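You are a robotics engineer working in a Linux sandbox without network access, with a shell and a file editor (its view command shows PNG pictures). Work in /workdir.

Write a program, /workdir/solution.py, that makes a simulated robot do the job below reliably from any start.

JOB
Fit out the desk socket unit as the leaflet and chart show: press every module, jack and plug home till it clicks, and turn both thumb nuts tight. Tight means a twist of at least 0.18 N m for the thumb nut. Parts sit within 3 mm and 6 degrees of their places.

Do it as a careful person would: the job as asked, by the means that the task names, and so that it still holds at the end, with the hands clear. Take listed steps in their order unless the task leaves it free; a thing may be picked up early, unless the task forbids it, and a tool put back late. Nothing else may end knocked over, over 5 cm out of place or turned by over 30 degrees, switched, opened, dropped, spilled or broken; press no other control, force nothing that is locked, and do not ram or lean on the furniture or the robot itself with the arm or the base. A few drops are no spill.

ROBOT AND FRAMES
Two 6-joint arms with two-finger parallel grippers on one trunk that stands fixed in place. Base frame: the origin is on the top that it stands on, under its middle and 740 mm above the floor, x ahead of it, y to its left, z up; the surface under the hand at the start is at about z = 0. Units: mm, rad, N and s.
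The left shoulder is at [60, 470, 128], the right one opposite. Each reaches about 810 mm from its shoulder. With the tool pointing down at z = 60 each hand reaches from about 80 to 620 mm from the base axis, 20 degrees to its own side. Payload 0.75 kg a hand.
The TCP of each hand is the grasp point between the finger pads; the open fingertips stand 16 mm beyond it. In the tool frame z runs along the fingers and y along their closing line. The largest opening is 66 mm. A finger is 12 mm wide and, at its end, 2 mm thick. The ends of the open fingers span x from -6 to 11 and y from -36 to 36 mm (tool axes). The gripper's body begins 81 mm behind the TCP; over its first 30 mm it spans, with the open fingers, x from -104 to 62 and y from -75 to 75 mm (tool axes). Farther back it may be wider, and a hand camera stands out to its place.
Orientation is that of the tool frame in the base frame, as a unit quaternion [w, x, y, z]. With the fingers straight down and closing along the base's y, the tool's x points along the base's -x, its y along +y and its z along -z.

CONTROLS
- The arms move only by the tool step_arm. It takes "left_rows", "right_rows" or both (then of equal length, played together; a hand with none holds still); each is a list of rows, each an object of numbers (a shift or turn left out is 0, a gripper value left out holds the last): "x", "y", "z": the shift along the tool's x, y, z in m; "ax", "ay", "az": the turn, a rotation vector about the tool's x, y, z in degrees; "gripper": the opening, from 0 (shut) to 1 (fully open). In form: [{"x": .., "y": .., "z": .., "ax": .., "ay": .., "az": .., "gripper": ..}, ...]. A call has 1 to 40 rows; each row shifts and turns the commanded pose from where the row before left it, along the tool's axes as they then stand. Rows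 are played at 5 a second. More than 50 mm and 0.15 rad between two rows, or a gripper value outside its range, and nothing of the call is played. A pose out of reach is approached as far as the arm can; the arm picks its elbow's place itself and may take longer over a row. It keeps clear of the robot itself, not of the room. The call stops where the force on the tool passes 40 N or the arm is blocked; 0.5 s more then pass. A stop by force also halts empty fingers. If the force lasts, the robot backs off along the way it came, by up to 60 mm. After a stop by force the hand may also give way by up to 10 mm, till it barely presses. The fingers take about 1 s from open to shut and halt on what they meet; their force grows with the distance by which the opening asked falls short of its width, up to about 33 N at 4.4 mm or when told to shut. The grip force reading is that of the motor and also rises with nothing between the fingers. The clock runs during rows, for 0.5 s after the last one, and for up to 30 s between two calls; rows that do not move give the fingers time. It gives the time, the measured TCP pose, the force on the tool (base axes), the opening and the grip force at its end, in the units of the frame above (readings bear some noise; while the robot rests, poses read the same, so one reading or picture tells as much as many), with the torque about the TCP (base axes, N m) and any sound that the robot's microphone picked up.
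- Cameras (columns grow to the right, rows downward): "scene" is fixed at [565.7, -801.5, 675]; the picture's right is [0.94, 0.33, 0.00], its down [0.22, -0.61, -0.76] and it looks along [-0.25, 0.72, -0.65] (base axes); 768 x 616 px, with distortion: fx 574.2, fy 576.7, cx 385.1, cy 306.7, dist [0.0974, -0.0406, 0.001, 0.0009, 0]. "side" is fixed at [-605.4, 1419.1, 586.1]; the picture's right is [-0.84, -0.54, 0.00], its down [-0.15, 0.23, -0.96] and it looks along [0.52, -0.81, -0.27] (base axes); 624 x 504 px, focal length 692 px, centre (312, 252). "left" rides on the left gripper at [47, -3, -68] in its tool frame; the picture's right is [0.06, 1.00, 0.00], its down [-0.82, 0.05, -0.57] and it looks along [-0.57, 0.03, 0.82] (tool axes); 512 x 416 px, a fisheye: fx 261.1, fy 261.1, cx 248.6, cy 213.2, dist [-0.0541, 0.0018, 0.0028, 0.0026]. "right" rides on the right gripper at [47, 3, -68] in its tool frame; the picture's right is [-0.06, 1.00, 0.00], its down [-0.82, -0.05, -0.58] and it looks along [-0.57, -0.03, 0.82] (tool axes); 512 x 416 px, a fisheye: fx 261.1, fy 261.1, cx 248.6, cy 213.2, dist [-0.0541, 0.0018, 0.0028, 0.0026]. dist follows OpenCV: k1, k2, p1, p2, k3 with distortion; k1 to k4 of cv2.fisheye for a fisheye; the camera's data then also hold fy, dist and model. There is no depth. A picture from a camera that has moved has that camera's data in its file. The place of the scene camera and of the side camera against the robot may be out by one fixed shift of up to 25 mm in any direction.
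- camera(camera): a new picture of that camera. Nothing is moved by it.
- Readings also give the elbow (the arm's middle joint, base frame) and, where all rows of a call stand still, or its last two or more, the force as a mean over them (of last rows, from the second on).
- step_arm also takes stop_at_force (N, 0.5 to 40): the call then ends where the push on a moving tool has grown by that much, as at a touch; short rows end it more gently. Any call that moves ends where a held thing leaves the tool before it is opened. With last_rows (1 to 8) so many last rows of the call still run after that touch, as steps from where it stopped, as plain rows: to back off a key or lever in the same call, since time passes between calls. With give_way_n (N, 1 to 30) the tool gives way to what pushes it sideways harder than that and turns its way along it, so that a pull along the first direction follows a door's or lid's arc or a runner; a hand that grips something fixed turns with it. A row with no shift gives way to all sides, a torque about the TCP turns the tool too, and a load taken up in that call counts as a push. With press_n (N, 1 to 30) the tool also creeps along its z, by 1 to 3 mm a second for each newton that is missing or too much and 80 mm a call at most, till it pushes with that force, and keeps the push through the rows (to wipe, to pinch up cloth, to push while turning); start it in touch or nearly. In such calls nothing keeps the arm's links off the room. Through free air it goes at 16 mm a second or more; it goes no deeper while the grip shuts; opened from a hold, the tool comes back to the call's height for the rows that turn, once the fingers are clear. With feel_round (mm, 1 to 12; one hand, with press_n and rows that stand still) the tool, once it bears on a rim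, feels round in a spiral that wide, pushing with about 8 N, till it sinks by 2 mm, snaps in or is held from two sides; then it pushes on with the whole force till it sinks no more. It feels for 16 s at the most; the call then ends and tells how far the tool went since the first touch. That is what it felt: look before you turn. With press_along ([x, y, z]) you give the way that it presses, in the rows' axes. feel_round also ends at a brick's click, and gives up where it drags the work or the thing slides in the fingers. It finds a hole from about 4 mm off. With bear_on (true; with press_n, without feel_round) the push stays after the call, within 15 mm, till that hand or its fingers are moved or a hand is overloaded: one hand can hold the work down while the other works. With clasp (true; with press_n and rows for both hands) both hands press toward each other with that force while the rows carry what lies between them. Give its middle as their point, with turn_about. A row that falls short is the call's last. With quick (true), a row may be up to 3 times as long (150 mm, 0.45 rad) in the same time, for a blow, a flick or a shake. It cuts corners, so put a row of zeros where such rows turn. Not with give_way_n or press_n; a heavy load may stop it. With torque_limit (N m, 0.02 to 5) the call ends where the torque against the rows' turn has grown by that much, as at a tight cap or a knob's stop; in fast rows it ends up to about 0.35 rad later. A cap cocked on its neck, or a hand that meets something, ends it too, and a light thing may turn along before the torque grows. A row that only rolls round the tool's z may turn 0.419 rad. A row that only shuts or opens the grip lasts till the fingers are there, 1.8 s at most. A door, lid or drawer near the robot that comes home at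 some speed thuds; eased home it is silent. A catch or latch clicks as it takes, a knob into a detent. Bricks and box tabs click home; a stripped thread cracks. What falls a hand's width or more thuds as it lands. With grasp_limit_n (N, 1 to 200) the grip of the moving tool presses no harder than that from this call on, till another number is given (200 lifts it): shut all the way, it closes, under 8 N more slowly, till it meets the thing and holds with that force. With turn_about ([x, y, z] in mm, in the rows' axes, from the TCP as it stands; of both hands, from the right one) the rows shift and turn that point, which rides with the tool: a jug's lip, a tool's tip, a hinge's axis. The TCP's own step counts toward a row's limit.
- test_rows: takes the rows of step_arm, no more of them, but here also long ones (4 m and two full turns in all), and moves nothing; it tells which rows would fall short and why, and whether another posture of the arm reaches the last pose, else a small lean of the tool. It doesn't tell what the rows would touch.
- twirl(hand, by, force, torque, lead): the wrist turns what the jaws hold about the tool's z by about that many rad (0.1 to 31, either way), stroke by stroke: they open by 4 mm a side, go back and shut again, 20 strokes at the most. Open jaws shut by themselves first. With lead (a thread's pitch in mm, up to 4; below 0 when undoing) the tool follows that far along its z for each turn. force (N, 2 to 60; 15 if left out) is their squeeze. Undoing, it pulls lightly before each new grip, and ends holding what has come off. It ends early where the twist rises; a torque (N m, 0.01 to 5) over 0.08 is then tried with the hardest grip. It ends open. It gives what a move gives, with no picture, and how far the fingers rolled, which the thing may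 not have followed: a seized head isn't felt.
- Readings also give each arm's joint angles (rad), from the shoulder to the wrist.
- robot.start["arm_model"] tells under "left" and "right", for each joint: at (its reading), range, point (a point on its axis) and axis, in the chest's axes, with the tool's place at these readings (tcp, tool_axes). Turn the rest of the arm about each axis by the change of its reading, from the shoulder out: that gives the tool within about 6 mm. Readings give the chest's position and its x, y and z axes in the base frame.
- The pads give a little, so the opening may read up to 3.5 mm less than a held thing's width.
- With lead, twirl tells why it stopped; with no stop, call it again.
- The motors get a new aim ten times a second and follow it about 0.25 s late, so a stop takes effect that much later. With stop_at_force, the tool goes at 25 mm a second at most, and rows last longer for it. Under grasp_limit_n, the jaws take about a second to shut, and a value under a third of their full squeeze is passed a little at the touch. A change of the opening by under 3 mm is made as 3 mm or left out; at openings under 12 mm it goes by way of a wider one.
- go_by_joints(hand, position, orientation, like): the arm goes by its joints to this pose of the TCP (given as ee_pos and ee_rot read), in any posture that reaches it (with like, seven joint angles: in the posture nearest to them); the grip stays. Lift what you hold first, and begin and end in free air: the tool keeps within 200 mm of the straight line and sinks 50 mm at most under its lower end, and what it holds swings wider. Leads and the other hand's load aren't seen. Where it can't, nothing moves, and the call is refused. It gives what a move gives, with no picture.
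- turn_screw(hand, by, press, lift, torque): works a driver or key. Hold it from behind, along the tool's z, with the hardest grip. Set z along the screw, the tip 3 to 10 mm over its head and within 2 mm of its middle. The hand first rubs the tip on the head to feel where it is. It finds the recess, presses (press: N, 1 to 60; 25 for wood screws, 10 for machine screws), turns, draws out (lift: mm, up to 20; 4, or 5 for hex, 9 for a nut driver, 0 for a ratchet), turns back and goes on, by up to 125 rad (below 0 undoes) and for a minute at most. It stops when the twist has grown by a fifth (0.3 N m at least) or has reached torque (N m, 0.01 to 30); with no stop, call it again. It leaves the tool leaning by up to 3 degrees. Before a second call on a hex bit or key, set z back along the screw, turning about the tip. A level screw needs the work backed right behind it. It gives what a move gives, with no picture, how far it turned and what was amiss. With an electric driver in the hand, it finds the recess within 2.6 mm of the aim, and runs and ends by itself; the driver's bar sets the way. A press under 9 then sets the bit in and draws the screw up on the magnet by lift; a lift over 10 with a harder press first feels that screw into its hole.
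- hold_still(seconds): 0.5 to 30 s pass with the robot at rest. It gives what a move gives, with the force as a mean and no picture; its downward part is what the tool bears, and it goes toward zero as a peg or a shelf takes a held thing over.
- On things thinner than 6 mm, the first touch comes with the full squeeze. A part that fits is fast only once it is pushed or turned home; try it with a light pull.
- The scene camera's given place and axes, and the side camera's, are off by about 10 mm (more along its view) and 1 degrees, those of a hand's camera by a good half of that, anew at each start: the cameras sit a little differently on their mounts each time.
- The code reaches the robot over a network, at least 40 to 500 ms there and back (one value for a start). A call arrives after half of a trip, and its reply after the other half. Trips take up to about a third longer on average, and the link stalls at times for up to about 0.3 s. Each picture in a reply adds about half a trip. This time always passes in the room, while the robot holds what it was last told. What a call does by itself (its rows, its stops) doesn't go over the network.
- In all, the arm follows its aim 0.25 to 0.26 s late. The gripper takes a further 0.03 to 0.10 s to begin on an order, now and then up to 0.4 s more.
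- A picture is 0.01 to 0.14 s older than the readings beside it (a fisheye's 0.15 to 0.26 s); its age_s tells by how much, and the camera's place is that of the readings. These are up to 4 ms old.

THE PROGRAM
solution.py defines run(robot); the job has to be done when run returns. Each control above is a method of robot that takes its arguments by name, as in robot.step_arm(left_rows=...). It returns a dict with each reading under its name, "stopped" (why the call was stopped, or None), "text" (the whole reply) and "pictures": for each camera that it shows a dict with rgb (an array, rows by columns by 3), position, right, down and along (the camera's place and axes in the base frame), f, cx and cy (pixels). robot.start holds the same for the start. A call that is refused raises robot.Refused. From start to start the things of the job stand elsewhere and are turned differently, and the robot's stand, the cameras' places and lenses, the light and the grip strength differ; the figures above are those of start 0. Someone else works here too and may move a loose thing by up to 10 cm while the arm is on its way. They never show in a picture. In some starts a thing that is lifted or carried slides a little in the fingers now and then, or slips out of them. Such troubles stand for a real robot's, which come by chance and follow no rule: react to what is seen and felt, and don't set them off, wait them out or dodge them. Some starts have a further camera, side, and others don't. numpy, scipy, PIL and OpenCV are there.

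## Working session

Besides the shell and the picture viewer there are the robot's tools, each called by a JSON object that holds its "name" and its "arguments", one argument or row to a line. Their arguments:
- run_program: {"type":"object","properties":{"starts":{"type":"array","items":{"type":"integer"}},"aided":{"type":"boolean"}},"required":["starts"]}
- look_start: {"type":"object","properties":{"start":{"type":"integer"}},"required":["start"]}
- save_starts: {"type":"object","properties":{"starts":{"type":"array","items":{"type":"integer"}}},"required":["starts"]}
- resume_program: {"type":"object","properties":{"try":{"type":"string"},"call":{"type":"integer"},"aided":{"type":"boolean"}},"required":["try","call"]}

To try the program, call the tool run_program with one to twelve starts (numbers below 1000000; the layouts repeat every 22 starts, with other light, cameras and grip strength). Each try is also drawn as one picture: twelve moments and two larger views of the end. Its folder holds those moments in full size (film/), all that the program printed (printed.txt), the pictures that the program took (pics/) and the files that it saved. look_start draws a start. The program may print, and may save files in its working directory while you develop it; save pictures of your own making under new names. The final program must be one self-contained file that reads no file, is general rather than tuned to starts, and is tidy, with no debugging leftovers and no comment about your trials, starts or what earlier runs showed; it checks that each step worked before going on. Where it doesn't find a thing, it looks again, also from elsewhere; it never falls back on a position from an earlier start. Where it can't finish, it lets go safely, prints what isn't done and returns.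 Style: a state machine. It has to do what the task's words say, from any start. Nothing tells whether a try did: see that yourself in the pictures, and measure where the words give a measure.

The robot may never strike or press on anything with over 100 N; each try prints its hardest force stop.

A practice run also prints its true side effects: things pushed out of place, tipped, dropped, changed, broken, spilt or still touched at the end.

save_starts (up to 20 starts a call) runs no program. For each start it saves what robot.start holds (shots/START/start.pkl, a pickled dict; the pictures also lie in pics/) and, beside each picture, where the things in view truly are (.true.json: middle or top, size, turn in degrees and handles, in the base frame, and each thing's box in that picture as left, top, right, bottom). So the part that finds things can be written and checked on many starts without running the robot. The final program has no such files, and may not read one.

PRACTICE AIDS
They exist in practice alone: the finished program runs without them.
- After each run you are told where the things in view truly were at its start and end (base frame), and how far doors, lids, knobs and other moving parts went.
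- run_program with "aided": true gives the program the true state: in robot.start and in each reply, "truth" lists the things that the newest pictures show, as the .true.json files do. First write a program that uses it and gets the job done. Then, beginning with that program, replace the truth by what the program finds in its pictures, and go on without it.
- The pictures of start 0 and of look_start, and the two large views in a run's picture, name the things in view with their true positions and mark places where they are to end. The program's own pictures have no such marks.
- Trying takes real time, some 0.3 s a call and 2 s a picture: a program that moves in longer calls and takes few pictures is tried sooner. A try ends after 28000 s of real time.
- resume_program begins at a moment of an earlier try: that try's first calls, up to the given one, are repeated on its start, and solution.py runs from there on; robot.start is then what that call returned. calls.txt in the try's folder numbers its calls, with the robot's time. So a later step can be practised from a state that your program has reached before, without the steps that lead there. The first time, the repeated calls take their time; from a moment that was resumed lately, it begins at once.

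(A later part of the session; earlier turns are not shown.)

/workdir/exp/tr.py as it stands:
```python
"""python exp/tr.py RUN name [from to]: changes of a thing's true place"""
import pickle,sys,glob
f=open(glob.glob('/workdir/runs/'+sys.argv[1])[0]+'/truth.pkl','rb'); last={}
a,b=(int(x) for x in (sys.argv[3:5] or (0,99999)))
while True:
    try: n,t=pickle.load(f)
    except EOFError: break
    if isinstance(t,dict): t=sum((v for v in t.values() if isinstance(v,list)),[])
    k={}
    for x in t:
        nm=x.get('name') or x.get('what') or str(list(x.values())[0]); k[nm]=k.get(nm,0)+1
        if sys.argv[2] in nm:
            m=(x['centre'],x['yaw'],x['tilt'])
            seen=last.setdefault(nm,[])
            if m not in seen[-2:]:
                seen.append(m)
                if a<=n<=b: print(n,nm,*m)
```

```bash
cd /workdir && cat src/i_plan.py src/e_parts.py
```

```text
# ---------------------------------------------------------------- planning how a thing gets to its place

# The room on each side of a thing that the fingers need, by how much they open beyond it, and the cost.
# Between close walls they wedge, and sink only as they shut.
SLACKS, WEDGING = ((8.0, 8.0, 0.0), (4.5, 4.5, 0.3), (2.2, 2.2, 1.3)), ((0.0, 3.3, 8.0),)
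PASS_SLACK, PASS_COST, RELAY_COST = 6.0, 3.0, 3.0
STEEPEST = 32
SKEWS = (-28, -14, 14, 28)
SIGHT_LINE = np.array([-44.5, 0, 78.5])


def tool_at(tips, closing, approach):
    """The tool's pose with the middle of its fingertips at a point."""
    R = np.stack([np.cross(closing, approach), closing, approach], -1)
    return pose(tips - R @ TIP, R)


def crowding(gaps):
    return np.where(gaps > -2.5, 3 * np.exp(-np.maximum(gaps, -3) / 1.3), np.inf)


class Grasps:
    """All the ways to hold a kind of thing, as poses of the tool in the thing's axes."""

    def __init__(self, shape, sites):
        found = []
        for height, axis, width, beyond, cost in sites:
            ways = [exp_rot(axis * angle) @ (EX if axis is EZ else -EZ) for angle in circle_steps(15)]
            tools = np.array([tool_at(EZ * height + way * beyond, axis * side, way) for way in ways for side in (1, -1)])
            rest = shape.boxes[np.abs(shape.boxes[:, :, 2].mean(1) - height) > np.ptp(shape.boxes[:, :, 2], axis=1) / 2 + axis[2] * width / 4]
            if len(rest):
                tools = tools[clearance(gripper_hulls(width), tools, Blocks([(rest, pose(), 0)]), 3) > 0.5]
            found += [(T, EZ * height, width, cost) for T in tools]
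        self.tools, self.points, self.widths, self.costs = map(np.array, zip(*found))
        self.takers = np.flatnonzero(angle_to(self.tools[:, :3, 2], -EZ) < STEEPEST)
        self.passes = self.passing(self.tools, self.widths)

    def passing(self, tools, widths):
        """What it costs to hand the thing from each of some grasps to each of those that can put it in."""
        costs = np.full((len(tools), len(self.takers)), np.inf)
        hulls = {width: gripper_hulls(width, width + 2 * PASS_SLACK, body_margin=16) for width in set(widths)}
        for column, k in enumerate(self.takers):
            boxes = gripper_boxes(self.widths[k], self.widths[k] + 2 * PASS_SLACK)
            blocks = Blocks([(boxes, self.tools[k], 16.0 * (np.arange(len(boxes)) >= len(boxes) - len(BODY_BOXES)))])
            angles = angle_to(tools[:, :3, 2], self.tools[k, :3, 2])
            for width in hulls:
                rows = np.flatnonzero((widths == width) & (angles > 70))
                gaps = clearance(hulls[width], tools[rows], blocks, 8)
                costs[rows, column] = np.where(gaps > 1, crowding(gaps - 2), np.inf) + ((angles[rows] - 110) / 70) ** 2
        return costs + PASS_COST + self.costs[self.takers]


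def access(arm, tools, widths, blocks, lift, mishaps=(), slacks=SLACKS):
    """For tool poses at which the fingers take or leave a thing: the cost of each, and the opening to come or go with."""
    shape, tools = tools.shape[:-2], tools.reshape(-1, 4, 4)
    widths = np.broadcast_to(widths, shape).ravel()
    costs, openings, tilts = np.full(len(tools), np.inf), widths.copy(), angle_to(tools[:, :3, 2], -EZ)
    live = np.flatnonzero(tilts < 55)
    reach = [strain(arm.geometry.rough_joints(T)) for T in (tools[live], tools[live] @ pose((0, 0, -50)), shifted(tools[live], EZ * lift))]
    reach = reach[0] + 0.3 * (reach[1] + reach[2])
    live, reach = live[np.isfinite(reach)], reach[np.isfinite(reach)]
    for width in set(widths[live]):
        rows = live[widths[live] == width]
        for needed, slack, price in slacks:
            hulls = gripper_hulls(width, min(width + 2 * needed, OPENING))
            heights = ((tools[rows, 2, :3] @ hulls.corners.reshape(-1, 3).T) - np.repeat(hulls.margins, 8)).min(1) + tools[rows, 2, 3]
            rows, heights = rows[heights > 0], heights[heights > 0]
            gaps = clearance(hulls, tools[rows], blocks, 6)
            cost = price + crowding(gaps) + crowding(2 * heights)
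            openings[rows[cost < costs[rows]]] = min(width + 2 * slack, OPENING)
            costs[rows] = np.minimum(costs[rows], cost)
            rows = rows[gaps < 3.5]
    costs[live] += reach + 0.5 * (tilts[live] / 30) ** 2
    for hand, T in mishaps:
        unlike = (norm(tools[:, :3, 3] - T[:3, 3], axis=1) / 20) ** 2 + (norm(tools[:, :3, :3] - T[:3, :3], axis=(1, 2)) / 0.5) ** 2
        costs += 1.5 * np.exp(-unlike) * (hand == arm.hand)
    return costs.reshape(shape), openings.reshape(shape)


def cheapest(costs):
    return np.unravel_index(np.argmin(costs), costs.shape)


def free_places(room, thing, blocks, middles, spread):
    """Poses in which a thing can be set down on the table round some points, and what each costs."""
    spots = level_shifts(180, 10, 480) + (290, 0, 0)
    local = (spots + EZ * 4) @ blocks.back[:, :3, :3].reshape(-1, 3).T
    free = box_distance(local.reshape(len(spots), -1, 3) + blocks.back[:, :3, 3], blocks.half).min(1)
    chosen = []
    for number, middle in enumerate(middles, 1):
        rating = norm((spots[:, :2] - middle) / spread, axis=1) + 3 * np.exp(-(free - 0.6 * thing.shape.radius) / 14)
        for spot in spots[np.argsort(rating)[:400]]:
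            if len(chosen) < 6 * number / len(middles) and all(norm(spot - other) > 42 for other in chosen):
                chosen.append(spot)
    yaws = room.unit[:3, :3] @ rot_z(circle_steps(45))
    rests = [(thing.resting(thing.kind.rests[number] @ rot_z(flip)), cost) for number, cost in thing.kind.relays.items()
             for flip in circle_steps(180 if number or thing.kind.rests[0] is not UPRIGHT else 360)]
    places = np.concatenate([pose(spot, yaws) @ T for spot in chosen for T, _ in rests])
    costs = np.repeat([cost for _ in chosen for _, cost in rests], len(yaws))
    gaps = clearance(shape_hulls(thing.shape, pose()), places, blocks, 12)
    return places[gaps > 3], (costs + crowding((gaps - 3) / 2))[gaps > 3]


Pick = collections.namedtuple("Pick", "cost arm pose number tool opening")
Drag = collections.namedtuple("Drag", "cost arm tool goal")


class Plan:
    """What it costs to get a thing to its seat, or only aside (into the rack, if it can), from each way of holding it in either hand.

    It may go straight in, pass from hand to hand in the air, or be set down and taken anew."""

    def __init__(self, mover, thing, aside=False):
        kind, room = thing.kind, mover.room
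        kind.grasps = grasps = kind.grasps or Grasps(thing.shape, kind.sites)
        self.mover, self.thing, self.grasps, self.aside = mover, thing, grasps, aside
        self.blocks, self.seats = room.blocks([thing]), room.seats(thing)
        if aside:
            self.places, self.place_costs = free_places(room, thing, self.blocks, ((250, 330), (250, -330)), 150)
            if thing.slot is not None:
                self.seats, self.place_costs = room.unit @ thing.slot @ pose(R=rot_z(circle_steps(180))), self.place_costs + RELAY_COST
        else:
            self.places, self.place_costs = free_places(room, thing, self.blocks, ((230, 0),), (150, 70))
        arms = list(mover.arms.values())
        inserts = {arm: self.insertions(arm, grasps.tools, grasps.widths)[0].min(0) for arm in arms}
        downs = {arm: self.reaches(arm, self.places, grasps.tools, grasps.widths)[0] for arm in arms}
        self.values, self.onward = inserts, self.place_costs
        for _ in range(4):
            if not aside:
                takes = [(downs[arm] + grasps.costs + self.values[arm]).min(1, initial=np.inf) for arm in arms]
                self.onward = self.place_costs + RELAY_COST + np.minimum(*takes)
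            self.values = {arm: np.minimum.reduce([inserts[arm], self.handovers(arm, grasps.passes).min(1),
                                                   (downs[arm] + self.onward[:, None]).min(0, initial=np.inf)]) for arm in arms}

    def reaches(self, arm, poses, tools, widths):
        return access(arm, poses[:, None] @ tools, widths, self.blocks, 45, self.thing.mishaps)

    def insertions(self, arm, tools, widths):
        """What it costs to put the thing in with each of some grasps; a slender thing is not to be seen end on."""
        end_on = np.exp(-(angle_to(unit(apply(tools, SIGHT_LINE) - tools[:, :3, 3]), -EZ) / 17) ** 2) * (self.thing.kind not in (MODULE, NUT))
        tilts = angle_to(tools[:, :3, 2], -EZ)
        rows = np.flatnonzero((tilts < STEEPEST + 6) & (not self.aside or self.thing.slot is not None))
        costs, openings = np.full((len(self.seats), len(tools)), np.inf), np.zeros((len(self.seats), len(tools)))
        costs[:, rows], openings[:, rows] = access(arm, shifted(self.seats, EZ * 1.5)[:, None] @ tools[rows], widths[rows], self.blocks,
                                                   self.thing.kind.depth + 30, self.thing.mishaps)
        return costs + 1.2 * (tilts / 30) ** 2 + 3 * end_on, openings

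    def handovers(self, arm, passes):
        takers = self.grasps.takers
        spoilt = sum(2.0 * (hand == "pass") * (norm(self.grasps.tools[takers] - T, axis=(1, 2)) < 1) for hand, T in self.thing.mishaps)
        return passes + self.values[self.mover.other(arm)][takers] + spoilt

    def pick(self, arms):
        """The best way to take the thing up. Where no square grasp will do, the fingers come askew and turn it as they shut."""
        poses, grasps, options = self.thing.pose @ pose(R=rot_z(circle_steps(360 / self.thing.turns))), self.grasps, []
        for skews in ((0,), SKEWS):
            for arm, skew in itertools.product(arms, skews):
                points = (poses[:, None] @ pose(grasps.points))[..., :3, 3]
                tools = pose(points, rot_z(rad(skew))) @ pose(-points) @ poses[:, None] @ grasps.tools
                costs, openings = access(arm, tools, grasps.widths + abs(skew) / 4, self.blocks, 45, self.thing.mishaps, SLACKS + WEDGING)
                costs += grasps.costs + self.values[arm] + 0.15 * norm((tools - arm.tool)[..., :3, :3], axis=(2, 3)) + abs(skew) / 6
                k = cheapest(costs)
                options.append(Pick(costs[k], arm, poses[k[0]], k[1], inv(poses[k[0]]) @ tools[k], openings[k]))
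            best = min(options, key=lambda option: option.cost)
            if best.cost < 10:
                break
        return best

    def drag(self, arms):
        """The best way to drag the thing, with the shut fingertips on its top, to where it can be taken."""
        thing, grasps, hulls = self.thing, self.grasps, shape_hulls(self.thing.shape, pose())
        along = self.mover.room.unit[:3, :3].T @ thing.pose[:3, 2]
        squaring = 45 - (math.degrees(math.atan2(along[1], along[0])) + 45) % 90
        goals = np.concatenate([shifted(T, level_shifts(16, 1)) for T in turned(thing.pose, thing.middle, (0, squaring))])
        room = min(clearance(hulls, lifted(thing.pose, 1.5)[None], self.blocks, 2)[0], 0)
        goals = goals[clearance(hulls, lifted(goals, 1.5), self.blocks, 2) >= room]
        plumb = np.flatnonzero(angle_to(grasps.tools[:, :3, 2] @ thing.pose[:3, :3].T, -EZ) < 10)
        points = []
        for middle, half in zip(thing.shape.boxes.mean(1), np.ptp(thing.shape.boxes, axis=1) / 2):
            top = apply(thing.pose, middle) + EZ * (np.abs(thing.pose[2, :3]) @ half - 0.5) + level_shifts(6, 2)
            points += list(top[box_distance(apply(inv(thing.pose), top - EZ * 3) - middle, half - 2.5) < 0.5])
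        leans = [np.eye(3)] + [tipped(axis, degrees) for axis in (0, 1) for degrees in (-15, 15)]
        turns = np.concatenate([self.mover.room.unit[:3, :3] @ lean @ rot_z(circle_steps(45)) @ DOWN for lean in leans])
        tools = pose(np.reshape(points, (-1, 1, 3)) - turns @ TIP, turns).reshape(-1, 4, 4)
        options = [Drag(np.inf, None, None, None)]
        for arm in arms if len(plumb) and len(goals) and len(tools) else ():
            costs = access(arm, goals[:, None] @ grasps.tools[plumb], grasps.widths[plumb], self.blocks, 45, thing.mishaps, SLACKS + WEDGING)[0]
            costs = (costs + (grasps.costs + self.values[arm])[plumb]).min(1) + norm(apply(goals, thing.shape.middle) - thing.middle, axis=1) / 20 + 3 * norm((goals - thing.pose)[:, :3, :3], axis=(1, 2))
            goal = goals[costs.argmin()]
            ends = access(arm, np.array([tools, goal @ inv(thing.pose) @ tools]), 0.0, self.blocks, 45, thing.mishaps, ((0, 0, 0),))[0].sum(0) / 2
            ends += norm((apply(tools, TIP) - thing.middle)[:, :2], axis=1) / 4
            options.append(Drag(costs.min() + ends.min() + RELAY_COST, arm, inv(thing.pose) @ tools[ends.argmin()], goal))
        return min(options, key=lambda option: option.cost)

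    def next_move(self, arm):
        """(cost, state, what that state needs) of the best move for an arm that holds the thing."""
        tools, widths = inv(arm.grasp)[None], np.array([arm.held_width])
        inserts, releases = self.insertions(arm, tools, widths)
        passes = self.handovers(arm, self.grasps.passing(tools, widths))[0]
        options = [(inserts.min(), State.INSERT, (self.seats[inserts.argmin()], releases[inserts.argmin(), 0])),
                   (passes.min(), State.HAND_OVER, self.grasps.takers[passes.argmin()])]
        if len(self.places):
            downs, openings = self.reaches(arm, self.places, tools, widths)
            downs = downs[:, 0] + self.onward
            options.append((downs.min(), State.SET_DOWN, (self.places[downs.argmin()], openings[downs.argmin(), 0])))
        return min(options, key=lambda option: option[0])


def meeting(mover, giver, grasp, opening):
    """The pose in the air at which the other hand can best take the giver's load with a grasp."""
    taker = mover.other(giver)
    tools = {giver: inv(giver.grasp), taker: grasp}
    left, right = (tools[mover.arms[hand]] for hand in HANDS)
    across = unit(right[:3, 2] - left[:3, 2])
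    ahead = unit(np.cross(across, 0.02 * left[:3, 0] - left[:3, 2] - right[:3, 2]))
    between = pose((left[:3, 3] + right[:3, 3]) / 2, np.stack([ahead, across, np.cross(ahead, across)], 1))
    R = np.concatenate([rot_z(rad(yaw)) @ rot_x(rad(roll)) @ rot_y(circle_steps(24)) for yaw in (-30, -15, 0, 15, 30) for roll in (-20, 0, 20)])
    poses = np.concatenate([pose(place, R) for place in itertools.product((230, 280, 330), (-50, 0, 50), (150, 190, 230))]) @ inv(between)
    costs, joints = (poses[:, 2, 3] - 150) / 150, {}
    for arm, T in tools.items():
        joints[arm] = arm.geometry.rough_joints(poses @ T)
        costs += strain(joints[arm]) + 0.4 * strain(arm.geometry.rough_joints(poses @ T @ pose((0, 0, -70))))
        costs += 0.05 * np.nan_to_num(np.abs(joints[arm] - USUAL)).sum(1)
    best = np.argsort(costs)[:120]
    best, blocks = best[np.isfinite(costs[best])], mover.room.blocks(more=[slab(45)])
    for arm in tools:
        best = best[arm_gaps(arm, joints[arm][best], mover.hulls(arm, opening), blocks) > 15]
    if not len(best):
        raise Trouble("the hands cannot meet")
    return poses[best[0]]


# ---------------------------------------------------------------- the job's things

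def tipped(axis, degrees):
    return rot(axis, rad(degrees))


FRAME_STEP = 3
UPRIGHT, OVERTURNED = np.eye(3), tipped(0, 180)
FLAT = (tipped(1, 90), tipped(0, 90), OVERTURNED)


class Kind:
    """What things of one sort share.

    rests are the ways that they can lie, the usual one first, and relays what it costs to set them down so, by the rest's number.
    sites are where the fingers take them: (height, closing axis, width, how far the tips pass the axis, cost).
    depth is how far they go in, straddle the opening with which the fingertips press on them, and catch the bounds of
    how high they stand over their seat while they rest on its catch."""

    def __init__(self, rests, relays, sites, depth, straddle=0.0, catch=(2.2, 6)):
        self.rests, self.relays, self.sites, self.depth, self.straddle, self.catch = rests, relays, sites, depth, straddle, catch
        self.grasps = None


def both_ways(height, widths, beyond, costs=(0, 0)):
    return [(height, axis, width, beyond, cost) for axis, width, cost in zip((EX, EY), widths, costs)]


MODULE = Kind((UPRIGHT, tipped(0, 86), tipped(1, 86), OVERTURNED), {0: 0, 1: 2, 2: 2},
              both_ways(38.5, (46.8, 46.8), 4) + both_ways(12, (42.7, 42.7), 4, (1, 1)), 30, 34)
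JACK = Kind((tipped(1, 84), tipped(0, 82), UPRIGHT, OVERTURNED), {0: 0, 1: 0.5, 2: 2},
            both_ways(24.3, (17.8, 20.7), 3.8, (0.3, 0)) + both_ways(6.5, (13.9, 15.6), 3.5) + both_ways(10, (13.9, 15.6), -1, (2, 2))
            + [(14.4, EZ, 28.8, 3.5, 1)], 18, 14, (0.8, 2.5))
FRAME = Kind((UPRIGHT,), {}, [], 24)
NUT = Kind((UPRIGHT, tipped(0, 90)), {0: 0}, [(8.5, EY, 24.7, 4, 0)], 6.5)
PLUG = Kind((UPRIGHT, tipped(1, 48), tipped(1, 135), tipped(0, 70), OVERTURNED), {0: 4},
            both_ways(28.5, (5.8, 23.6), 4, (0, 0.7)) + both_ways(19.2, (35.7, 35.7), 2, (3, 3)), 15.8)
CHARGER = Kind(FLAT, {0: 0, 1: 0.5}, both_ways(51, (22.6, 35.8), 5) + both_ways(29, (22.6, 35.8), 4.5) + [(41.1, EZ, 43.3, -2.5, 1)], 19.5)
STICK = Kind(FLAT, {0: 0}, both_ways(36, (9, 18), 2) + both_ways(17, (9, 18), 2, (0.2, 0.2)), 9)
RECEIVER = Kind(FLAT, {0: 0}, both_ways(25, (8, 15.8), 1.8, (1, 1)) + both_ways(20.5, (8, 15.8), 1.8) + both_ways(14, (8, 15.8), 1.8, (0.2, 0.2))
                + [(4, EY, 11.5, 1.8, 0.3), (1.8, EY, 11.5, 1.8, 2), (15.5, EZ, 31, 1.8, 1)], 10)
DONGLE = Kind(FLAT, {0: 0}, both_ways(52, (12, 28), 3, (0.3, 0.3)) + both_ways(27, (12, 28), 3), 9)


class Thing:
    """One loose part, with its step of the leaflet, its seat in the unit's axes and the part that takes it.

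    turns is how often it looks alike in a full turn about its z, and slot its pose when it stands in the rack.
    A twofold module has two like holes, each with a catch for one part only; it is proven when a trial fit has shown
    that it stands the right way round."""

    def __init__(self, name, step, kind, shape, colour, seat, host=None, turns=2, slot=None):
        self.name, self.step, self.kind, self.shape, self.colour = name, step, kind, shape, colour
        self.seat, self.host, self.turns, self.slot = np.array(seat, float), host, turns, slot
        self.heights = np.arange(-NUT_TRAVEL if kind is NUT else 0, kind.depth, 1.3)
        self.mishaps, self.efforts, self.misses, self.presses, self.searches = [], 0, 0, 0, 0
        self.offered, self.twofold, self.proven = False, False, False
        self.lose(None)

    def resting(self, R):
        """Its pose when it lies in the way R with its middle over the origin."""
        return pose(np.r_[-(R @ self.shape.middle)[:2], -(self.shape.corners @ R[2]).min()], R)

    @property
    def middle(self):
        return apply(self.pose, self.shape.middle)

    @property
    def on_trial(self):
        return bool(self.host) and self.host.twofold and not self.host.proven and self.kind is not RECEIVER

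    @property
    def stage(self):
        """When it is due: trial fits come straight after the modules."""
        return 1.5 if self.on_trial else self.step

    def lose(self, where):
        self.pose, self.merit, self.last_seen, self.examined = None, 0.0, where, set()
        self.entered, self.clicked, self.home = False, False, False


def make_things():
    """The parts in the places that the chart gives them; the front is towards the robot."""
    modules = (("switch", "rocker", "black"), ("white socket", "socket", "white"), ("red socket", "socket", "red"),
               ("charging module", "usb", "grey"), ("black carrier", "carrier", "black"), ("white carrier", "carrier", "white"),
               ("blank module", "blank", "grey"))
    bays = {number: Thing(name, 1, MODULE, module_shape(face), colour, (0, bay_y(number), HOUSING_TOP - 30), turns=4 if face == "blank" else 2)
            for number, (name, face, colour) in enumerate(modules, 1)}
    front, back = -11.5, 11.5

    def plugged(name, step, kind, shape, colour, host, x=0.0, **options):
        top, host.twofold = host.seat[2] + host.shape.hi[2], host.kind is MODULE and x != 0
        return Thing(name, step, kind, shape, colour, (x, host.seat[1], top - kind.depth), host, **options)

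    ports = (("purple", (4.8, 14.5), 5, back), ("green", (6.0,), 5, front), ("yellow", (11, 12), 6, back), ("orange", (11, 12), 6, front))
    jacks = [plugged(colour + " jack", 2, JACK, jack_shape(port), colour, bays[number], x, slot=pose((RACK_X, 75 + 50 * k, RACK_TOP - JACK.depth)))
             for k, (colour, port, number, x) in enumerate(ports)]
    frame = Thing("top frame", FRAME_STEP, FRAME, frame_shape(), None, (0, 0, HOUSING_TOP))
    nuts = [Thing(hand + " thumb nut", 4, NUT, nut_shape(), "yellow", (0, STUD_Y * SIDE[hand], STUD_TOP - NUT.depth), turns=12) for hand in HANDS]
    return list(bays.values()) + jacks + [frame] + nuts + [
        plugged("safety plug", 5, PLUG, plug_shape(), "yellow", bays[3]),
        plugged("charger", 5, CHARGER, charger_shape(), "black", bays[2]),
        plugged("receiver", 6, RECEIVER, dongle_shape((4.3, 11.5, 10), (8, 15.8, 31), 2), "white", bays[4], front),
        plugged("memory stick", 6, STICK, dongle_shape((4.3, 11.5, 9), (9, 18, 49), 2), "red", bays[4], back, slot=pose((RACK_X, 20, 15))),
        plugged("video dongle", 6, DONGLE, dongle_shape((4.2, 14, 9), (12, 28, 69), 2), "black", jacks[0], back, slot=pose((RACK_X, -80, 15)))]
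```

```bash
cd /workdir && cat src/e_rcontrol.py; sed -n 1,100p src/c_arm.py
```

```text
# ---------------------------------------------------------------- moving the arms

class Trouble(Exception):
    """A step did not go as it should."""


def friction(hand, q):
    """How far each joint hangs from its command, and how far it trails it when it moves (rad)."""
    load = weight_torques(*chain(hand, q))[1]
    return np.array([0, 1 + 2 * load, 7, 0, 0, 0]) / 1000, np.array([2.3, 4.5 + 0.8 * abs(load), 7.3, 2, 2, 1.5]) / 1000


STIFFNESS = np.array([60, 265, 227, 40, 60, 10.0])
EMPTY = 1.8


class Arm:
    """One arm: its readings, the command that it is believed to hold, and its load with its pose in the tool's axes."""

    def __init__(self, hand, start):
        self.hand = hand
        self.offset, self.offset_sums = np.zeros(6), (np.eye(6) * 0.02, np.zeros(6))
        self.read(start)
        self.geometry = Geometry(hand, inv(forward(hand, self.q)) @ View(start["pictures"][hand]).T)
        self.command, self.bias, self.lean = self.q.copy(), np.zeros((2, 6)), np.zeros(6)
        self.hold(None, None, 0.0)

    def hold(self, load, grasp, width):
        """Note a new, well known hold. A later view that doubts it by no more than the leeway is not believed."""
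        self.load, self.held_width, self.doubt, self.leeway = load, width, 0.0, 0.06
        self.grasp = self.known_grasp = self.seeming_grasp = grasp

    def read(self, reply):
        angles = np.delete(reply[self.hand + "_joint angles"], 2)
        self.reading = pose(reply[self.hand + "_ee_pos"], forward(self.hand, angles)[:3, :3])
        self.q = backward(self.hand, shifted(self.reading, self.offset[:3] + self.reading[:3, :3] @ self.offset[3:]))
        self.width, self.squeeze = reply[self.hand + "_width"], reply[self.hand + "_finger_force"]
        self.force, self.torque = np.array(reply[self.hand + "_ft_force"]), np.array(reply[self.hand + "_torque"])

    def read_picture(self, view):
        """Take the finer pose that comes with a picture, and learn how the plain readings differ from it."""
        T = view.T @ inv(self.geometry.given_mount)
        self.q = backward(self.hand, T)
        A, gap = np.c_[np.eye(3), T[:3, :3]], T[:3, 3] - self.reading[:3, 3]
        if norm(gap - A @ self.offset) < 4:
            self.offset_sums = self.offset_sums[0] + A.T @ A, self.offset_sums[1] + A.T @ gap
            self.offset = np.linalg.solve(*self.offset_sums)

    @property
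    def tool(self):
        return self.geometry.tool(self.q)

    def joints(self, T):
        q = self.geometry.joints(T)
        if np.isnan(q).any():
            raise Trouble("a pose is out of reach")
        return q

    def line(self, A, B, step=10.0):
        """Joint angles along the straight way between two tool poses."""
        d = difference(B, A)
        n = max(1, math.ceil(max(norm(d[:3]) / step, norm(d[3:]) / (step * 0.006))))
        return [self.joints(nudged(A, d * i / n)) for i in range(1, n + 1)]

    def through(self, stops):
        """Joint angles, closely spaced, from here through the stops."""
        way = [self.q]
        for stop in stops:
            way += list(np.linspace(way[-1], stop, 2 + int(np.abs((stop - way[-1]) * (1, 1, 1, 0.5, 0.5, 0.3)).max() / 0.025))[1:])
        return np.array(way)

    def paced(self, way, gaps):
        """One set of joint angles a row along a way: slower at both ends and where the gaps to other things are small."""
        T = forward(self.hand, way)
        lengths = np.maximum(norm(np.diff(T[:, :3, 3], axis=0), axis=1) / 38, norm(np.diff(T[:, :3, :3], axis=0), axis=(1, 2)) / 0.18)
        along = np.r_[0, np.cumsum(lengths / np.clip(np.minimum(gaps[1:], gaps[:-1]) / 24, 0.25, 1) + 1e-6)]
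        steps = np.r_[0.6, np.ones(max(0, math.ceil(along[-1] - 1.45))), 0.6, 0.25]
        marks = np.cumsum(steps) / steps.sum() * along[-1]
        return list(np.array([np.interp(marks, along, column) for column in way.T]).T)

    def commands(self, way):
        """The commands that make the joints follow a way despite their friction, ending with that friction relaxed."""
        self.lean, last, out = np.zeros(6), self.q, []
        for q in way:
            self.lean = np.clip(self.lean + (q - last) / 0.0015, -1, 1)
            hang, trail = friction(self.hand, q)
            out.append(q - hang + self.bias.mean(0) + (trail + (self.bias[1] - self.bias[0]) / 2) * self.lean)
            last = q
        return out + [out[-1], last - hang + self.bias.mean(0)]

    def learn(self, goal):
        """After a slow move: note by how much each joint misses its goal when it comes from this side, and less so from the other."""
        self.bias += (goal - self.q) * (0.8 + 0.2 * np.outer((-1, 1), self.lean))

    def bearing(self, point, force):
        """The command that makes the soft joints, from where they are, bear on a point with a force (N)."""
        points, axes, _ = chain(self.hand, self.q)
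        return self.q - friction(self.hand, self.q)[0] + self.bias.mean(0) + np.cross(axes, point - points) @ force / 1000 / STIFFNESS

    def rows(self, commands):
        """Rows of step_arm that lead through the commands; a step too long for one row is split."""
        rows, here = [], forward(self.hand, self.command)
        for command in commands:
            goal = forward(self.hand, command)
            d = difference(goal, here)
            n = max(1, math.ceil(norm(d[:3]) / 49), math.ceil(norm(d[3:]) / 0.148))
            for _ in range(n):
                then = nudged(here, d / n)
                step = inv(here) @ then
                rows.append(dict(zip(("x", "y", "z", "ax", "ay", "az"),
                                     np.r_[step[:3, 3] / 1000, np.degrees(log_rot(step[:3, :3]))].tolist())))
                here = then
        self.command = commands[-1] if commands else self.command
        return rows


class Body:
    """The robot's calls, with both arms' readings kept up to date."""

    def __init__(self, robot):
        self.robot = robot
        self.arms = {hand: Arm(hand, robot.start) for hand in HANDS}
        self.text, self.stopped, self.sounds, self.pictures = "", None, [], 0
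        for arm in self.arms.values():
            self.relax(arm)

    def call(self, name, **arguments):
        try:
            reply = getattr(self.robot, name)(**arguments)
        except self.robot.Refused as refusal:
            log("REFUSED", name, refusal)
            raise Trouble(f"the robot refused: {refusal}") from None
        for arm in self.arms.values():
            arm.read(reply)
        self.text, self.stopped = self.text + reply["text"], reply["stopped"]
        self.sounds += re.findall(r"snap|pop|click", " ".join(re.findall(r"heard:(.*)", reply["text"])))

    def relax(self, arm):
        """Command an arm to stay just where it is, so that it presses on nothing and its command is known again."""
        arm.command, arm.bias, stopped = arm.q - friction(arm.hand, arm.q)[0], np.zeros((2, 6)), self.stopped
        T = forward(arm.hand, arm.command)
        with contextlib.suppress(Trouble):
            self.call("go_by_joints", hand=arm.hand, position=(apply(T, -arm.offset[3:]) - arm.offset[:3]).tolist(),
                      orientation=np.roll(Rotation.from_matrix(T[:3, :3]).as_quat(), 1).tolist(), like=np.insert(arm.q, 2, 0).tolist())
        self.stopped = stopped

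    def play(self, commands, widths=None, **options):
        """Play each arm's commands together. Returns whether all ran to their end."""
        rows = {arm: arm.rows(own) for arm, own in commands.items()}
        count = max(map(len, rows.values()))
        for arm, own in rows.items():
            own += [{"x": 0.0} for _ in range(count - len(own))]
            if widths and arm in widths:
                own[0]["gripper"] = min(1.0, widths[arm] / OPENING)
        self.text = ""
        for i in range(0, count, 40):
            self.call("step_arm", **{arm.hand + "_rows": own[i:i + 40] for arm, own in rows.items()}, **options)
            whole = not self.stopped and "out of reach" not in self.text
            if not whole or "press_n" in options:
                for arm in rows:
                    self.relax(arm)
            if any(arm.load and arm.width < EMPTY for arm in self.arms.values()):
                raise Trouble("a thing left the fingers")
            if not whole:
                return False
        return True

    def follow(self, ways, widths=None, slow=True):
        """Follow ways through free air. Where the arms come to rest after a slow move tells of their friction."""
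        if not self.play({arm: arm.commands(way) for arm, way in ways.items()}, widths):
            raise Trouble(f"a move was cut short: {self.stopped or 'out of reach'}")
        for arm, way in ways.items():
            log("   off", arm.hand[0], (forward(arm.hand, arm.q) - forward(arm.hand, way[-1]))[:3, 3], arm=arm, way=way, slow=slow)
            if slow:
                arm.learn(way[-1])
            else:
                arm.bias[:] = 0

    def roll(self, arm, angle, step, **options):
        """Turn the hand about its own axis. Returns whether it went all the way."""
        count = math.ceil(abs(angle) / step)
        self.call("step_arm", **{arm.hand + "_rows": [{"az": math.degrees(angle / count)}] * count}, **options)
        arm.command = arm.command - np.eye(6)[5] * SIDE[arm.hand] * angle
        if self.stopped:
            self.relax(arm)
        return not self.stopped

    def look(self, arm):
        view = View(self.robot.camera(camera=arm.hand)["pictures"][arm.hand])
        geometry, self.pictures = arm.geometry, self.pictures + 1
        arm.read_picture(view)
        view.number, view.hand, view.q, view.opening, view.tool = self.pictures, arm.hand, arm.q, arm.width, arm.tool
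        view.T = view.tool @ geometry.eye
        view.unmasked = view.free.copy()
        mask_own_fingers(view, geometry.eye, arm.width)
        return view


# ---------------------------------------------------------------- the arms' geometry and its errors

SIDE = {"left": 1, "right": -1}
UPPER, FOREARM, WRIST = np.array([60.0, 0, 300]), 300.0, 199.75
JOINT_LOW = np.array([-1.12, -1.70, 0.40, -2.95, 0.22, -3.0])
JOINT_HIGH = np.array([1.32, 1.17, 2.65, 2.95, 2.10, 3.0])
USUAL = np.array([0.6, 0.3, 1.3, 0, 1.5, 0])
ERROR_SD = np.r_[np.radians([1.0, 1.0, 1.0, 2.0, 2.0, 2.0]), np.radians([0.01, 0.1, 0.15, 0.4, 0.5, 1.0]), np.radians([0.2] * 6),
                 [4, 4, 4], np.radians([0.5] * 3), [3, 3, 3], np.radians([0.45] * 3)]


def shoulder(hand):
    return np.array([60.0, 470.0 * SIDE[hand], 128.0])


def links(hand, q):
    """The poses of the upper arm, the forearm and the tool, for an arm without errors."""
    s, q = -SIDE[hand], np.moveaxis(q, -1, 0)
    upper = pose(shoulder(hand), rot_z(s * q[0]) @ rot_y(q[1]))
    forearm = upper @ pose(UPPER, rot_y(q[2]) @ rot_z(s * q[3]))
    return upper, forearm, forearm @ pose(EZ * FOREARM, rot_y(q[4])) @ pose(EZ * WRIST, rot_z(s * q[5]))


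def forward(hand, q):
    return links(hand, q)[2]


def chain(hand, q):
    """A point on each joint's axis, the axes, and the tool's pose."""
    s, (upper, forearm, T) = -SIDE[hand], links(hand, q)
    foot, elbow, wrist = upper[:3, 3], forearm[:3, 3], T[:3, 3] - WRIST * T[:3, 2]
    return (np.array([foot, foot, elbow, wrist, wrist, wrist]),
            np.array([s * EZ, upper[:3, 1], upper[:3, 1], s * forearm[:3, 2], forearm[:3, 1], s * T[:3, 2]]), T)


def backward(hand, T):
    """The joint angles (elbow up, wrist bent down) for tool poses; NaN where out of reach."""
    s = -SIDE[hand]
    w = T[..., :3, 3] - T[..., :3, 2] * WRIST - shoulder(hand)
    upper, offset = math.hypot(UPPER[0], UPPER[2]), math.atan2(UPPER[0], UPPER[2])
    c = ((w * w).sum(-1) - upper ** 2 - FOREARM ** 2) / (2 * upper * FOREARM)
    bend, swing = np.arccos(np.where(np.abs(c) > 1, np.nan, c)), np.arctan2(w[..., 1], w[..., 0])
    lean = np.arctan2(norm(w[..., :2], axis=-1), w[..., 2]) - np.arctan2(FOREARM * np.sin(bend), upper + FOREARM * c)
    M = rot_y(-lean - bend) @ rot_z(-swing) @ T[..., :3, :3]
    return np.stack([s * swing, lean - offset, bend + offset, s * np.arctan2(M[..., 1, 2], M[..., 0, 2]),
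                     np.arccos(np.clip(M[..., 2, 2], -1, 1)), s * np.arctan2(M[..., 2, 1], -M[..., 2, 0])], -1)


def strain(q):
    """A cost for joints near their ends; infinite beyond them."""
    room = np.nan_to_num(np.minimum(q - JOINT_LOW, JOINT_HIGH - q), nan=-1)
    cost = 3 * np.exp(-np.maximum(room, 0) / (0.03, 0.05, 0.06, 0.1, 0.1, 0.08)).sum(-1)
    return np.where(room.min(-1) > 0, cost + 0.1 * np.nan_to_num(q[..., 3]) ** 2, np.inf)


def weight_torques(points, axes, T):
    """Roughly what the arm's own weight asks of each joint, in N m."""
    centres = np.array([0.3 * points[1] + 0.7 * points[2], 0.45 * points[2] + 0.55 * points[3], apply(T, (-10, 0, -110))])
    loads = np.array([0.8, 1.0, 0.9]) * 9.81e-3 * (np.arange(6)[:, None] <= (1, 2, 5))
    levers = (loads[:, :, None] * (centres - points[:, None])).sum(1)
    return levers[:, 0] * axes[:, 1] - levers[:, 1] * axes[:, 0]


class Geometry:
    """Where an arm's camera and fingers truly are at given joint readings.

    The errors are each joint's offset, sag and scale, the stand's shift and turn, and those of the camera's mount.
    eye is the camera's pose against the fingers, as the camera itself sees them."""

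    def __init__(self, hand, mount):
        self.hand, self.given_mount, self.eye = hand, mount, mount
        self.set_errors(np.zeros(len(ERROR_SD)))

    def set_errors(self, x):
        self.errors = x
        self.stand = nudged(pose(shoulder(self.hand)), x[18:24]) @ pose(-shoulder(self.hand))
        self.mount = nudged(self.given_mount, x[24:30])
        self.fingers = self.mount @ inv(self.eye)

    def joint_error(self, q):
        x = self.errors
        return x[:6] + x[6:12] * weight_torques(*chain(self.hand, q)) + x[12:18] * (q - USUAL)

    def tool(self, q):
        return self.stand @ forward(self.hand, q + self.joint_error(q)) @ self.fingers

    def rough_links(self, q):
        upper, forearm, T = links(self.hand, q + self.errors[:6] + self.errors[12:18] * (q - USUAL))
        return self.stand @ upper, self.stand @ forearm, self.stand @ T @ self.fingers

    def rough_joints(self, T):
        q = backward(self.hand, inv(self.stand) @ T @ inv(self.fingers)) - self.errors[:6]
        return q - self.errors[12:18] * (q - USUAL)

    def joints(self, T):
        """The readings that put the tool at T; NaN where out of reach."""
        q = backward(self.hand, inv(self.stand) @ T @ inv(self.fingers))
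        return q - self.joint_error(q - self.joint_error(q - self.errors[:6]))
```

```bash
cd /workdir && grep -n "BODY_BOXES =" -A6 src/*.py; cat exp/lib.py | head -70; W=170 ./lg 034_start17 60 92 xxxx | cut -c1-170; ls runs/034_start17/st | sort -n | head -12 | tr '\n' ' '
```

```text
src/d_things.py:33:BODY_BOXES = np.array([[(-26, -76, -112), (26, 76, -77)], [(-106, -24, -138), (-56, 24, -81)], [(-60, -26, -132), (-20, 26, -97)],
src/d_things.py-34-                       [(24, -10, -92), (62, 10, -64)], [(-40, -36, -170), (28, 36, -105)], [(-36, -36, -232), (36, 36, -165)]], float)
src/d_things.py-35-
src/d_things.py-36-
src/d_things.py-37-def surface(box, pitch):
src/d_things.py-38-    """Points on the faces of a box."""
src/d_things.py-39-    axes = [np.linspace(lo, hi, int((hi - lo) / pitch) + 2) for lo, hi in box.T]
import glob,pickle,time,sys,os,re
def log(*a,**k): pass
def show(*a,**k): pass
for _f in sorted(glob.glob('/workdir/src/[a-y]_*.py')): exec(compile(open(_f).read(),_f,'exec'))
np.set_printoptions(suppress=True,linewidth=200,precision=2)
def tool(p,yaw=0,tilt=0,roll=0): return pose(p,rot_z(rad(yaw))@rot_y(rad(tilt))@rot_x(rad(roll))@DOWN)
def bgr(v): return np.clip(24*np.expm1(v.tone[:,:,::-1]/TONES),0,255).astype(np.uint8)
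def overlay(v,items,s=2,box=None,gamma=1.0,rot=False,mask=False):
    im=bgr(v)
    if gamma!=1: im=(255*(im/255.)**gamma).astype(np.uint8)
    if mask: im[cv2.morphologyEx(v.free,cv2.MORPH_GRADIENT,np.ones((2,2),np.uint8))>0]=(255,0,0)
    x0,y0=0,0
    if box is not None:
        x0,y0,x1,y1=[int(b) for b in box]; im=cv2.copyMakeBorder(im,600,600,600,600,0)[y0+600:y1+600,x0+600:x1+600]
    im=cv2.resize(im,None,fx=s,fy=s,interpolation=cv2.INTER_CUBIC if s>1 else cv2.INTER_AREA)
    for k,(sh,T) in enumerate(items):
        idx=seen_points(v,sh,T,[it for j,it in enumerate(items) if j!=k],most=5000) if hasattr(sh,'n1') else slice(None)
        for u in (v.project(apply(T,sh.points[idx]))-(x0,y0)+0.5)*s-0.5:
            cv2.circle(im,(int(u[0]*16),int(u[1]*16)),10 if s<4 else 14,[(0,255,0),(255,0,255),(0,255,255),(255,255,0)][k%4],-1,cv2.LINE_AA,4)
    return cv2.rotate(im,cv2.ROTATE_180) if rot else im
def zoom(v,p,r,items=(),size=300,gamma=.6,**kw):
    c=np.clip(v.project(p),-200,700); k=norm(v.project(p+v.T[:3,0]*r)-v.project(p)); k=min(max(int(k),8),250)
    return cv2.resize(overlay(v,list(items),size/2/k,(int(c[0])-k,int(c[1])-k,int(c[0])+k,int(c[1])+k),gamma=gamma,rot=True,**kw),(size,size))
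def label(im,t):
    for k,l in enumerate(t.split('\n')):
        cv2.putText(im,l,(2,11+12*k),0,.4,(0,0,0),3); cv2.putText(im,l,(2,11+12*k),0,.4,(255,255,255),1)
    return im
def mont(ims,n,out):
    H=max(i.shape[0] for i in ims); W=max(i.shape[1] for i in ims)
    ims=[cv2.copyMakeBorder(i,0,H-i.shape[0],0,W-i.shape[1],0) for i in ims]
    while len(ims)%n: ims.append(np.zeros_like(ims[0]))
    cv2.imwrite(out,np.vstack([np.hstack(ims[i:i+n]) for i in range(0,len(ims),n)]))
def extra(text): return ' | '.join(l for l in text.split('\n') if l.strip() and not re.match(r'(t:|stops so far|left_|right_|chest|(left|right) joints allow)',l))
def pack(v): return (cv2.imencode('.png',v.tone)[1],{k:x for k,x in v.__dict__.items() if k not in('tone','free','unmasked','maps')})
def unpack(e):
    v=View.__new__(View); v.__dict__.update(e[1]); v.tone=cv2.imdecode(e[0],1); v.maps=None
    v.free=np.zeros(v.tone.shape[:2],np.uint8); v.free[3:-3,3:-3]=1
    y,x=np.ogrid[:v.height,:v.width]; v.free[np.hypot(x-v.centre[0],y-v.centre[1])>262]=0; v.unmasked=v.free.copy()
    if hasattr(v,'tool'): mask_own_fingers(v,inv(v.tool)@v.T,v.opening)
    return v
def rectify(v,z,xr,yr,s=1):
    X,Y=np.meshgrid(np.arange(xr[1],xr[0],-1/s),np.arange(yr[1],yr[0],-1/s),indexing='ij'); uv=v.project(np.stack([X,Y,X*0+z],-1))
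    return (sample(bgr(v),uv)*v.is_free(uv)[...,None]).astype(np.uint8)
KINDS='MODULE JACK FRAME NUT PLUG CHARGER STICK RECEIVER DONGLE'.split()
def load_job(path):
    job,state,_=pickle.load(open(path,'rb')); fresh={t.name:t for t in make_things()}
    for t in job.room.things:
        f=fresh[t.name]
        if job.plan and job.plan.thing is t: f.kind.grasps=t.kind.grasps
        t.kind,t.shape,t.seat,t.slot=f.kind,f.shape,f.seat,f.slot
        for k,x in f.__dict__.items(): t.__dict__.setdefault(k,x)
    return job,state
EYES={}
def pic_view(run,attrs,n=None):
    fs=sorted((f for f in glob.glob(run+'/pics/*.png') if not f.split('/')[-1].startswith('000')),key=lambda f:int(f.split('/')[-1].split('_')[0]))
    f=[fs[attrs['number']-1-attrs.get('first',0)]]; assert attrs['hand'] in f[0].split('/')[-1]
    tone=cv2.GaussianBlur(np.log1p(cv2.imread(f[0])[:,:,::-1].astype(np.float32)/24),(0,0),0.6)
    v=unpack((cv2.imencode('.png',np.round(tone*TONES).astype(np.uint8))[1],{k:x for k,x in attrs.items() if k!='tool'})); v.tool=attrs['tool']
    if run not in EYES:
        st=sorted(glob.glob(run+'/st/*.pkl'),key=lambda f:int(f.split('/')[-1][:-4]))[0]; EYES[run]={h:a.geometry.eye for h,a in pickle.load(open(st,'rb'))[0].body.arms.items()}
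    mask_own_fingers(v,EYES[run][v.hand],v.opening); return v
def read_shows(run):
    out=[]; f=open(run+'/shows.pkl','rb')
    while True:
        try: out.append(pickle.load(f))
        except EOFError: return out
65   board 0.61
65   board 0.52
65   unit [341.0 -16.0 0.0] ()
65   seek 30 ()
65   CHOOSE None
65   APPROACH red socket
65   pick 12.2 right site 38.5 46.8 open 66.0 tilt 45 skew 14 [29.8 -96.2 20.5]
67   lying 0.89 0.77 [-0.5 -0.6 -0.5 -0.1 -0.2 0.6]
67   TAKE red socket
67   pick 11.9 right site 38.5 46.8 open 66.0 tilt 45 skew 14 [29.2 -96.8 20.0]
69   lying 0.83 0.70 [-0.3 -0.2 -0.1 -0.0 0.2 -0.1]
70   TEXT right hand out of reach, approached as far as the arm can: row 6 (row 6: the arm would meet the robot's body; short by 5.0 mm and 0.017 rad)
71   REFUSED go_by_joints it found no way there; nothing moved
71   TROUBLE a move was cut short: out of reach
71   RECOVER red socket
73   CHOOSE red socket
73   APPROACH red socket
73   pick 13.3 right site 38.5 46.8 open 66.0 tilt 45 skew 14 [29.0 -97.0 19.9]
75   lying 0.91 0.82 [-0.0 0.1 -0.2 0.1 -0.1 -0.0]
75   TAKE red socket
75   pick 13.4 right site 38.5 46.8 open 66.0 tilt 45 skew 14 [28.9 -97.0 19.7]
77   lying 0.80 0.67 [-0.0 0.2 0.1 0.1 0.2 -0.3]
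78   TEXT right hand out of reach, approached as far as the arm can: row 3 (row 3: the arm would meet the robot's body; short by 4.0 mm and 0.0 rad)
79   TROUBLE a move was cut short: out of reach
79   RECOVER red socket
81   CHOOSE red socket
81   APPROACH red socket
81   pick 13.9 right site 38.5 46.8 open 66.0 tilt 45 skew 14 [29.0 -96.8 19.8]
84   lying 0.82 0.64 [0.0 0.6 0.1 -0.2 0.2 0.2]
84   TAKE red socket
84   pick 13.6 right site 38.5 46.8 open 66.0 tilt 45 skew 14 [29.1 -96.1 19.9]
86   lying 0.82 0.68 [0.1 -0.1 -0.1 0.0 -0.3 -0.3]
87   TEXT right hand out of reach, approached as far as the arm can: row 4 (row 4: the arm would meet the robot's body; short by 4.0 mm and 0.0 rad)
88   TROUBLE a move was cut short: out of reach
88   RECOVER red socket
90   CHOOSE red socket
90   APPROACH red socket
90   pick 15.1 right site 38.5 46.8 open 66.0 tilt 45 skew 14 [29.1 -96.2 19.8]
92   lying 0.81 0.64 [0.3 0.2 0.1 -0.1 0.1 0.3]
92   TAKE red socket
92   pick 15.1 right site 38.5 46.8 open 66.0 tilt 45 skew 14 [29.4 -96.0 19.9]
65.pkl 71.pkl 73.pkl 79.pkl 81.pkl 88.pkl 90.pkl 96.pkl 98.pkl 105.pkl 107.pkl 120.pkl 
```

```bash
cd /workdir && W=150 ./lg 034_start19 64 112 'xxxx|CHOOSE|DECIDE|place 0'; python exp/tr.py 034_start19 'socket module' 0 130
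```

```text
64   board 0.67
64   board 0.66
64   unit [347.2 -13.3 0.0] ()
64   seek 30 ()
64   APPROACH white socket
64   pick 2.3 left site 38.5 46.8 open 62.8 tilt 15 skew 0 [114.4 61.5 20.6]
67   lying 0.78 0.59 [-0.0 -0.1 0.0 0.0 0.0 0.0]
67   TAKE white socket
67   pick 2.3 left site 38.5 46.8 open 62.8 tilt 15 skew 0 [114.4 61.5 20.6]
69   lying 0.79 0.61 [0.4 -0.1 -0.0 -0.1 -0.0 -0.2]
70   reached [-0.7 -0.1 0.2] [-0.3 0.3 -0.2]
71   shut 46.4 46.8 [-1.6 0.8 0.8]
72   TEXT the held thing left the tool
73   TROUBLE a thing left the fingers
73   RECOVER white socket
75   SEEK white socket
75   seek 0 ((white socket, 0.00, None))
77   seek 1 ((white socket, 0.00, None))
79   seek 2 ((white socket, 0.66, [168.0 38.0 23.0]))
84   seek 4 ((white socket, 0.78, [167.0 38.0 23.0]))
84   APPROACH white socket
84   pick 10.1 left site 12.0 42.7 open 47.1 tilt 13 skew 0 [167.4 37.6 22.5]
87   lying 0.74 0.45 [-0.1 0.1 -0.1 -0.6 -0.6 -0.2]
87   TAKE white socket
87   pick 9.8 left site 12.0 42.7 open 47.1 tilt 12 skew 0 [167.3 37.6 22.7]
89   lying 0.74 0.46 [0.5 -0.3 -0.4 -0.2 -0.2 0.5]
90   reached [-1.6 -0.6 1.1] [-0.2 0.4 -0.1]
91   reached [-0.7 -0.8 1.3] [0.0 0.4 -0.7]
92   shut 41.9 42.7 [0.2 -0.1 -1.0]
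94   load 0.75 0.49 [-0.2 -0.1 0.3] [0.0 0.4 0.1] 41.9
94   next 3.8 left tilt 74
94   HAND_OVER white socket
94   meet [330.1 62.7 122.9] site 38.5 46.8 V 89
97   load 0.71 0.52 [0.0 -0.0 -0.0] [0.2 0.3 0.5] 41.9 best 0.76 0.62 [26.3 0.2 2.2] [0.5 -114.4 0.3]
101   offered 0.56 [0.5 0.8 0.0 0.2 -0.1 -0.0]
102   reached [0.3 -0.5 -0.4] [0.1 -0.3 0.0]
103   shut 46.4 46.8 [0.9 0.4 0.6]
106   load 0.47 0.52 [-0.3 0.0 0.4] [-0.0 0.0 0.1] 46.4 best 0.55 0.45 [-12.9 -0.1 -49.4] [0.0 -119.7 0.0]
107   CHECK_HOLD white socket
110   load 0.69 0.49 [-0.8 0.3 -0.5] [-0.2 -1.3 0.3] 46.4
111   load 0.36 0.43 [-0.3 -0.1 0.0] [0.0 -0.0 0.1] 46.4 best 0.52 0.39 [-12.9 -0.0 -49.4] [0.0 -119.5 -0.0]
112   next 0.8 right tilt 15
112   INSERT white socket
1 socket module [112.0, 60.0, 21.0] -110.0 0
1 socket module [361.0, -364.0, 21.0] -87.0 0
72 socket module [165.0, 36.0, 23.0] -134.0 86
88 socket module [166.0, 36.0, 23.0] -134.0 86
88 socket module [361.0, -364.0, 21.0] -87.0 0
90 socket module [166.0, 37.0, 23.0] -134.0 86
93 socket module [166.0, 37.0, 81.0] -134.0 86
93 socket module [361.0, -364.0, 21.0] -87.0 0
95 socket module [289.0, 37.0, 136.0] 143.0 43
96 socket module [331.0, 49.0, 142.0] 180.0 29
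96 socket module [361.0, -364.0, 21.0] -87.0 0
104 socket module [331.0, 49.0, 142.0] 179.0 29
108 socket module [319.0, 28.0, 113.0] -121.0 28
108 socket module [361.0, -364.0, 21.0] -87.0 0
111 socket module [319.0, 29.0, 113.0] -121.0 28
112 socket module [319.0, 29.0, 114.0] -121.0 28
112 socket module [361.0, -364.0, 21.0] -87.0 0
113 socket module [347.0, 81.0, 91.0] 180.0 2
114 socket module [346.0, 80.0, 67.0] 180.0 1
114 socket module [361.0, -364.0, 21.0] -87.0 0
116 socket module [344.0, 80.0, 60.0] 180.0 1
117 socket module [345.0, 81.0, 29.0] 180.0 0
117 socket module [361.0, -364.0, 21.0] -87.0 0
```

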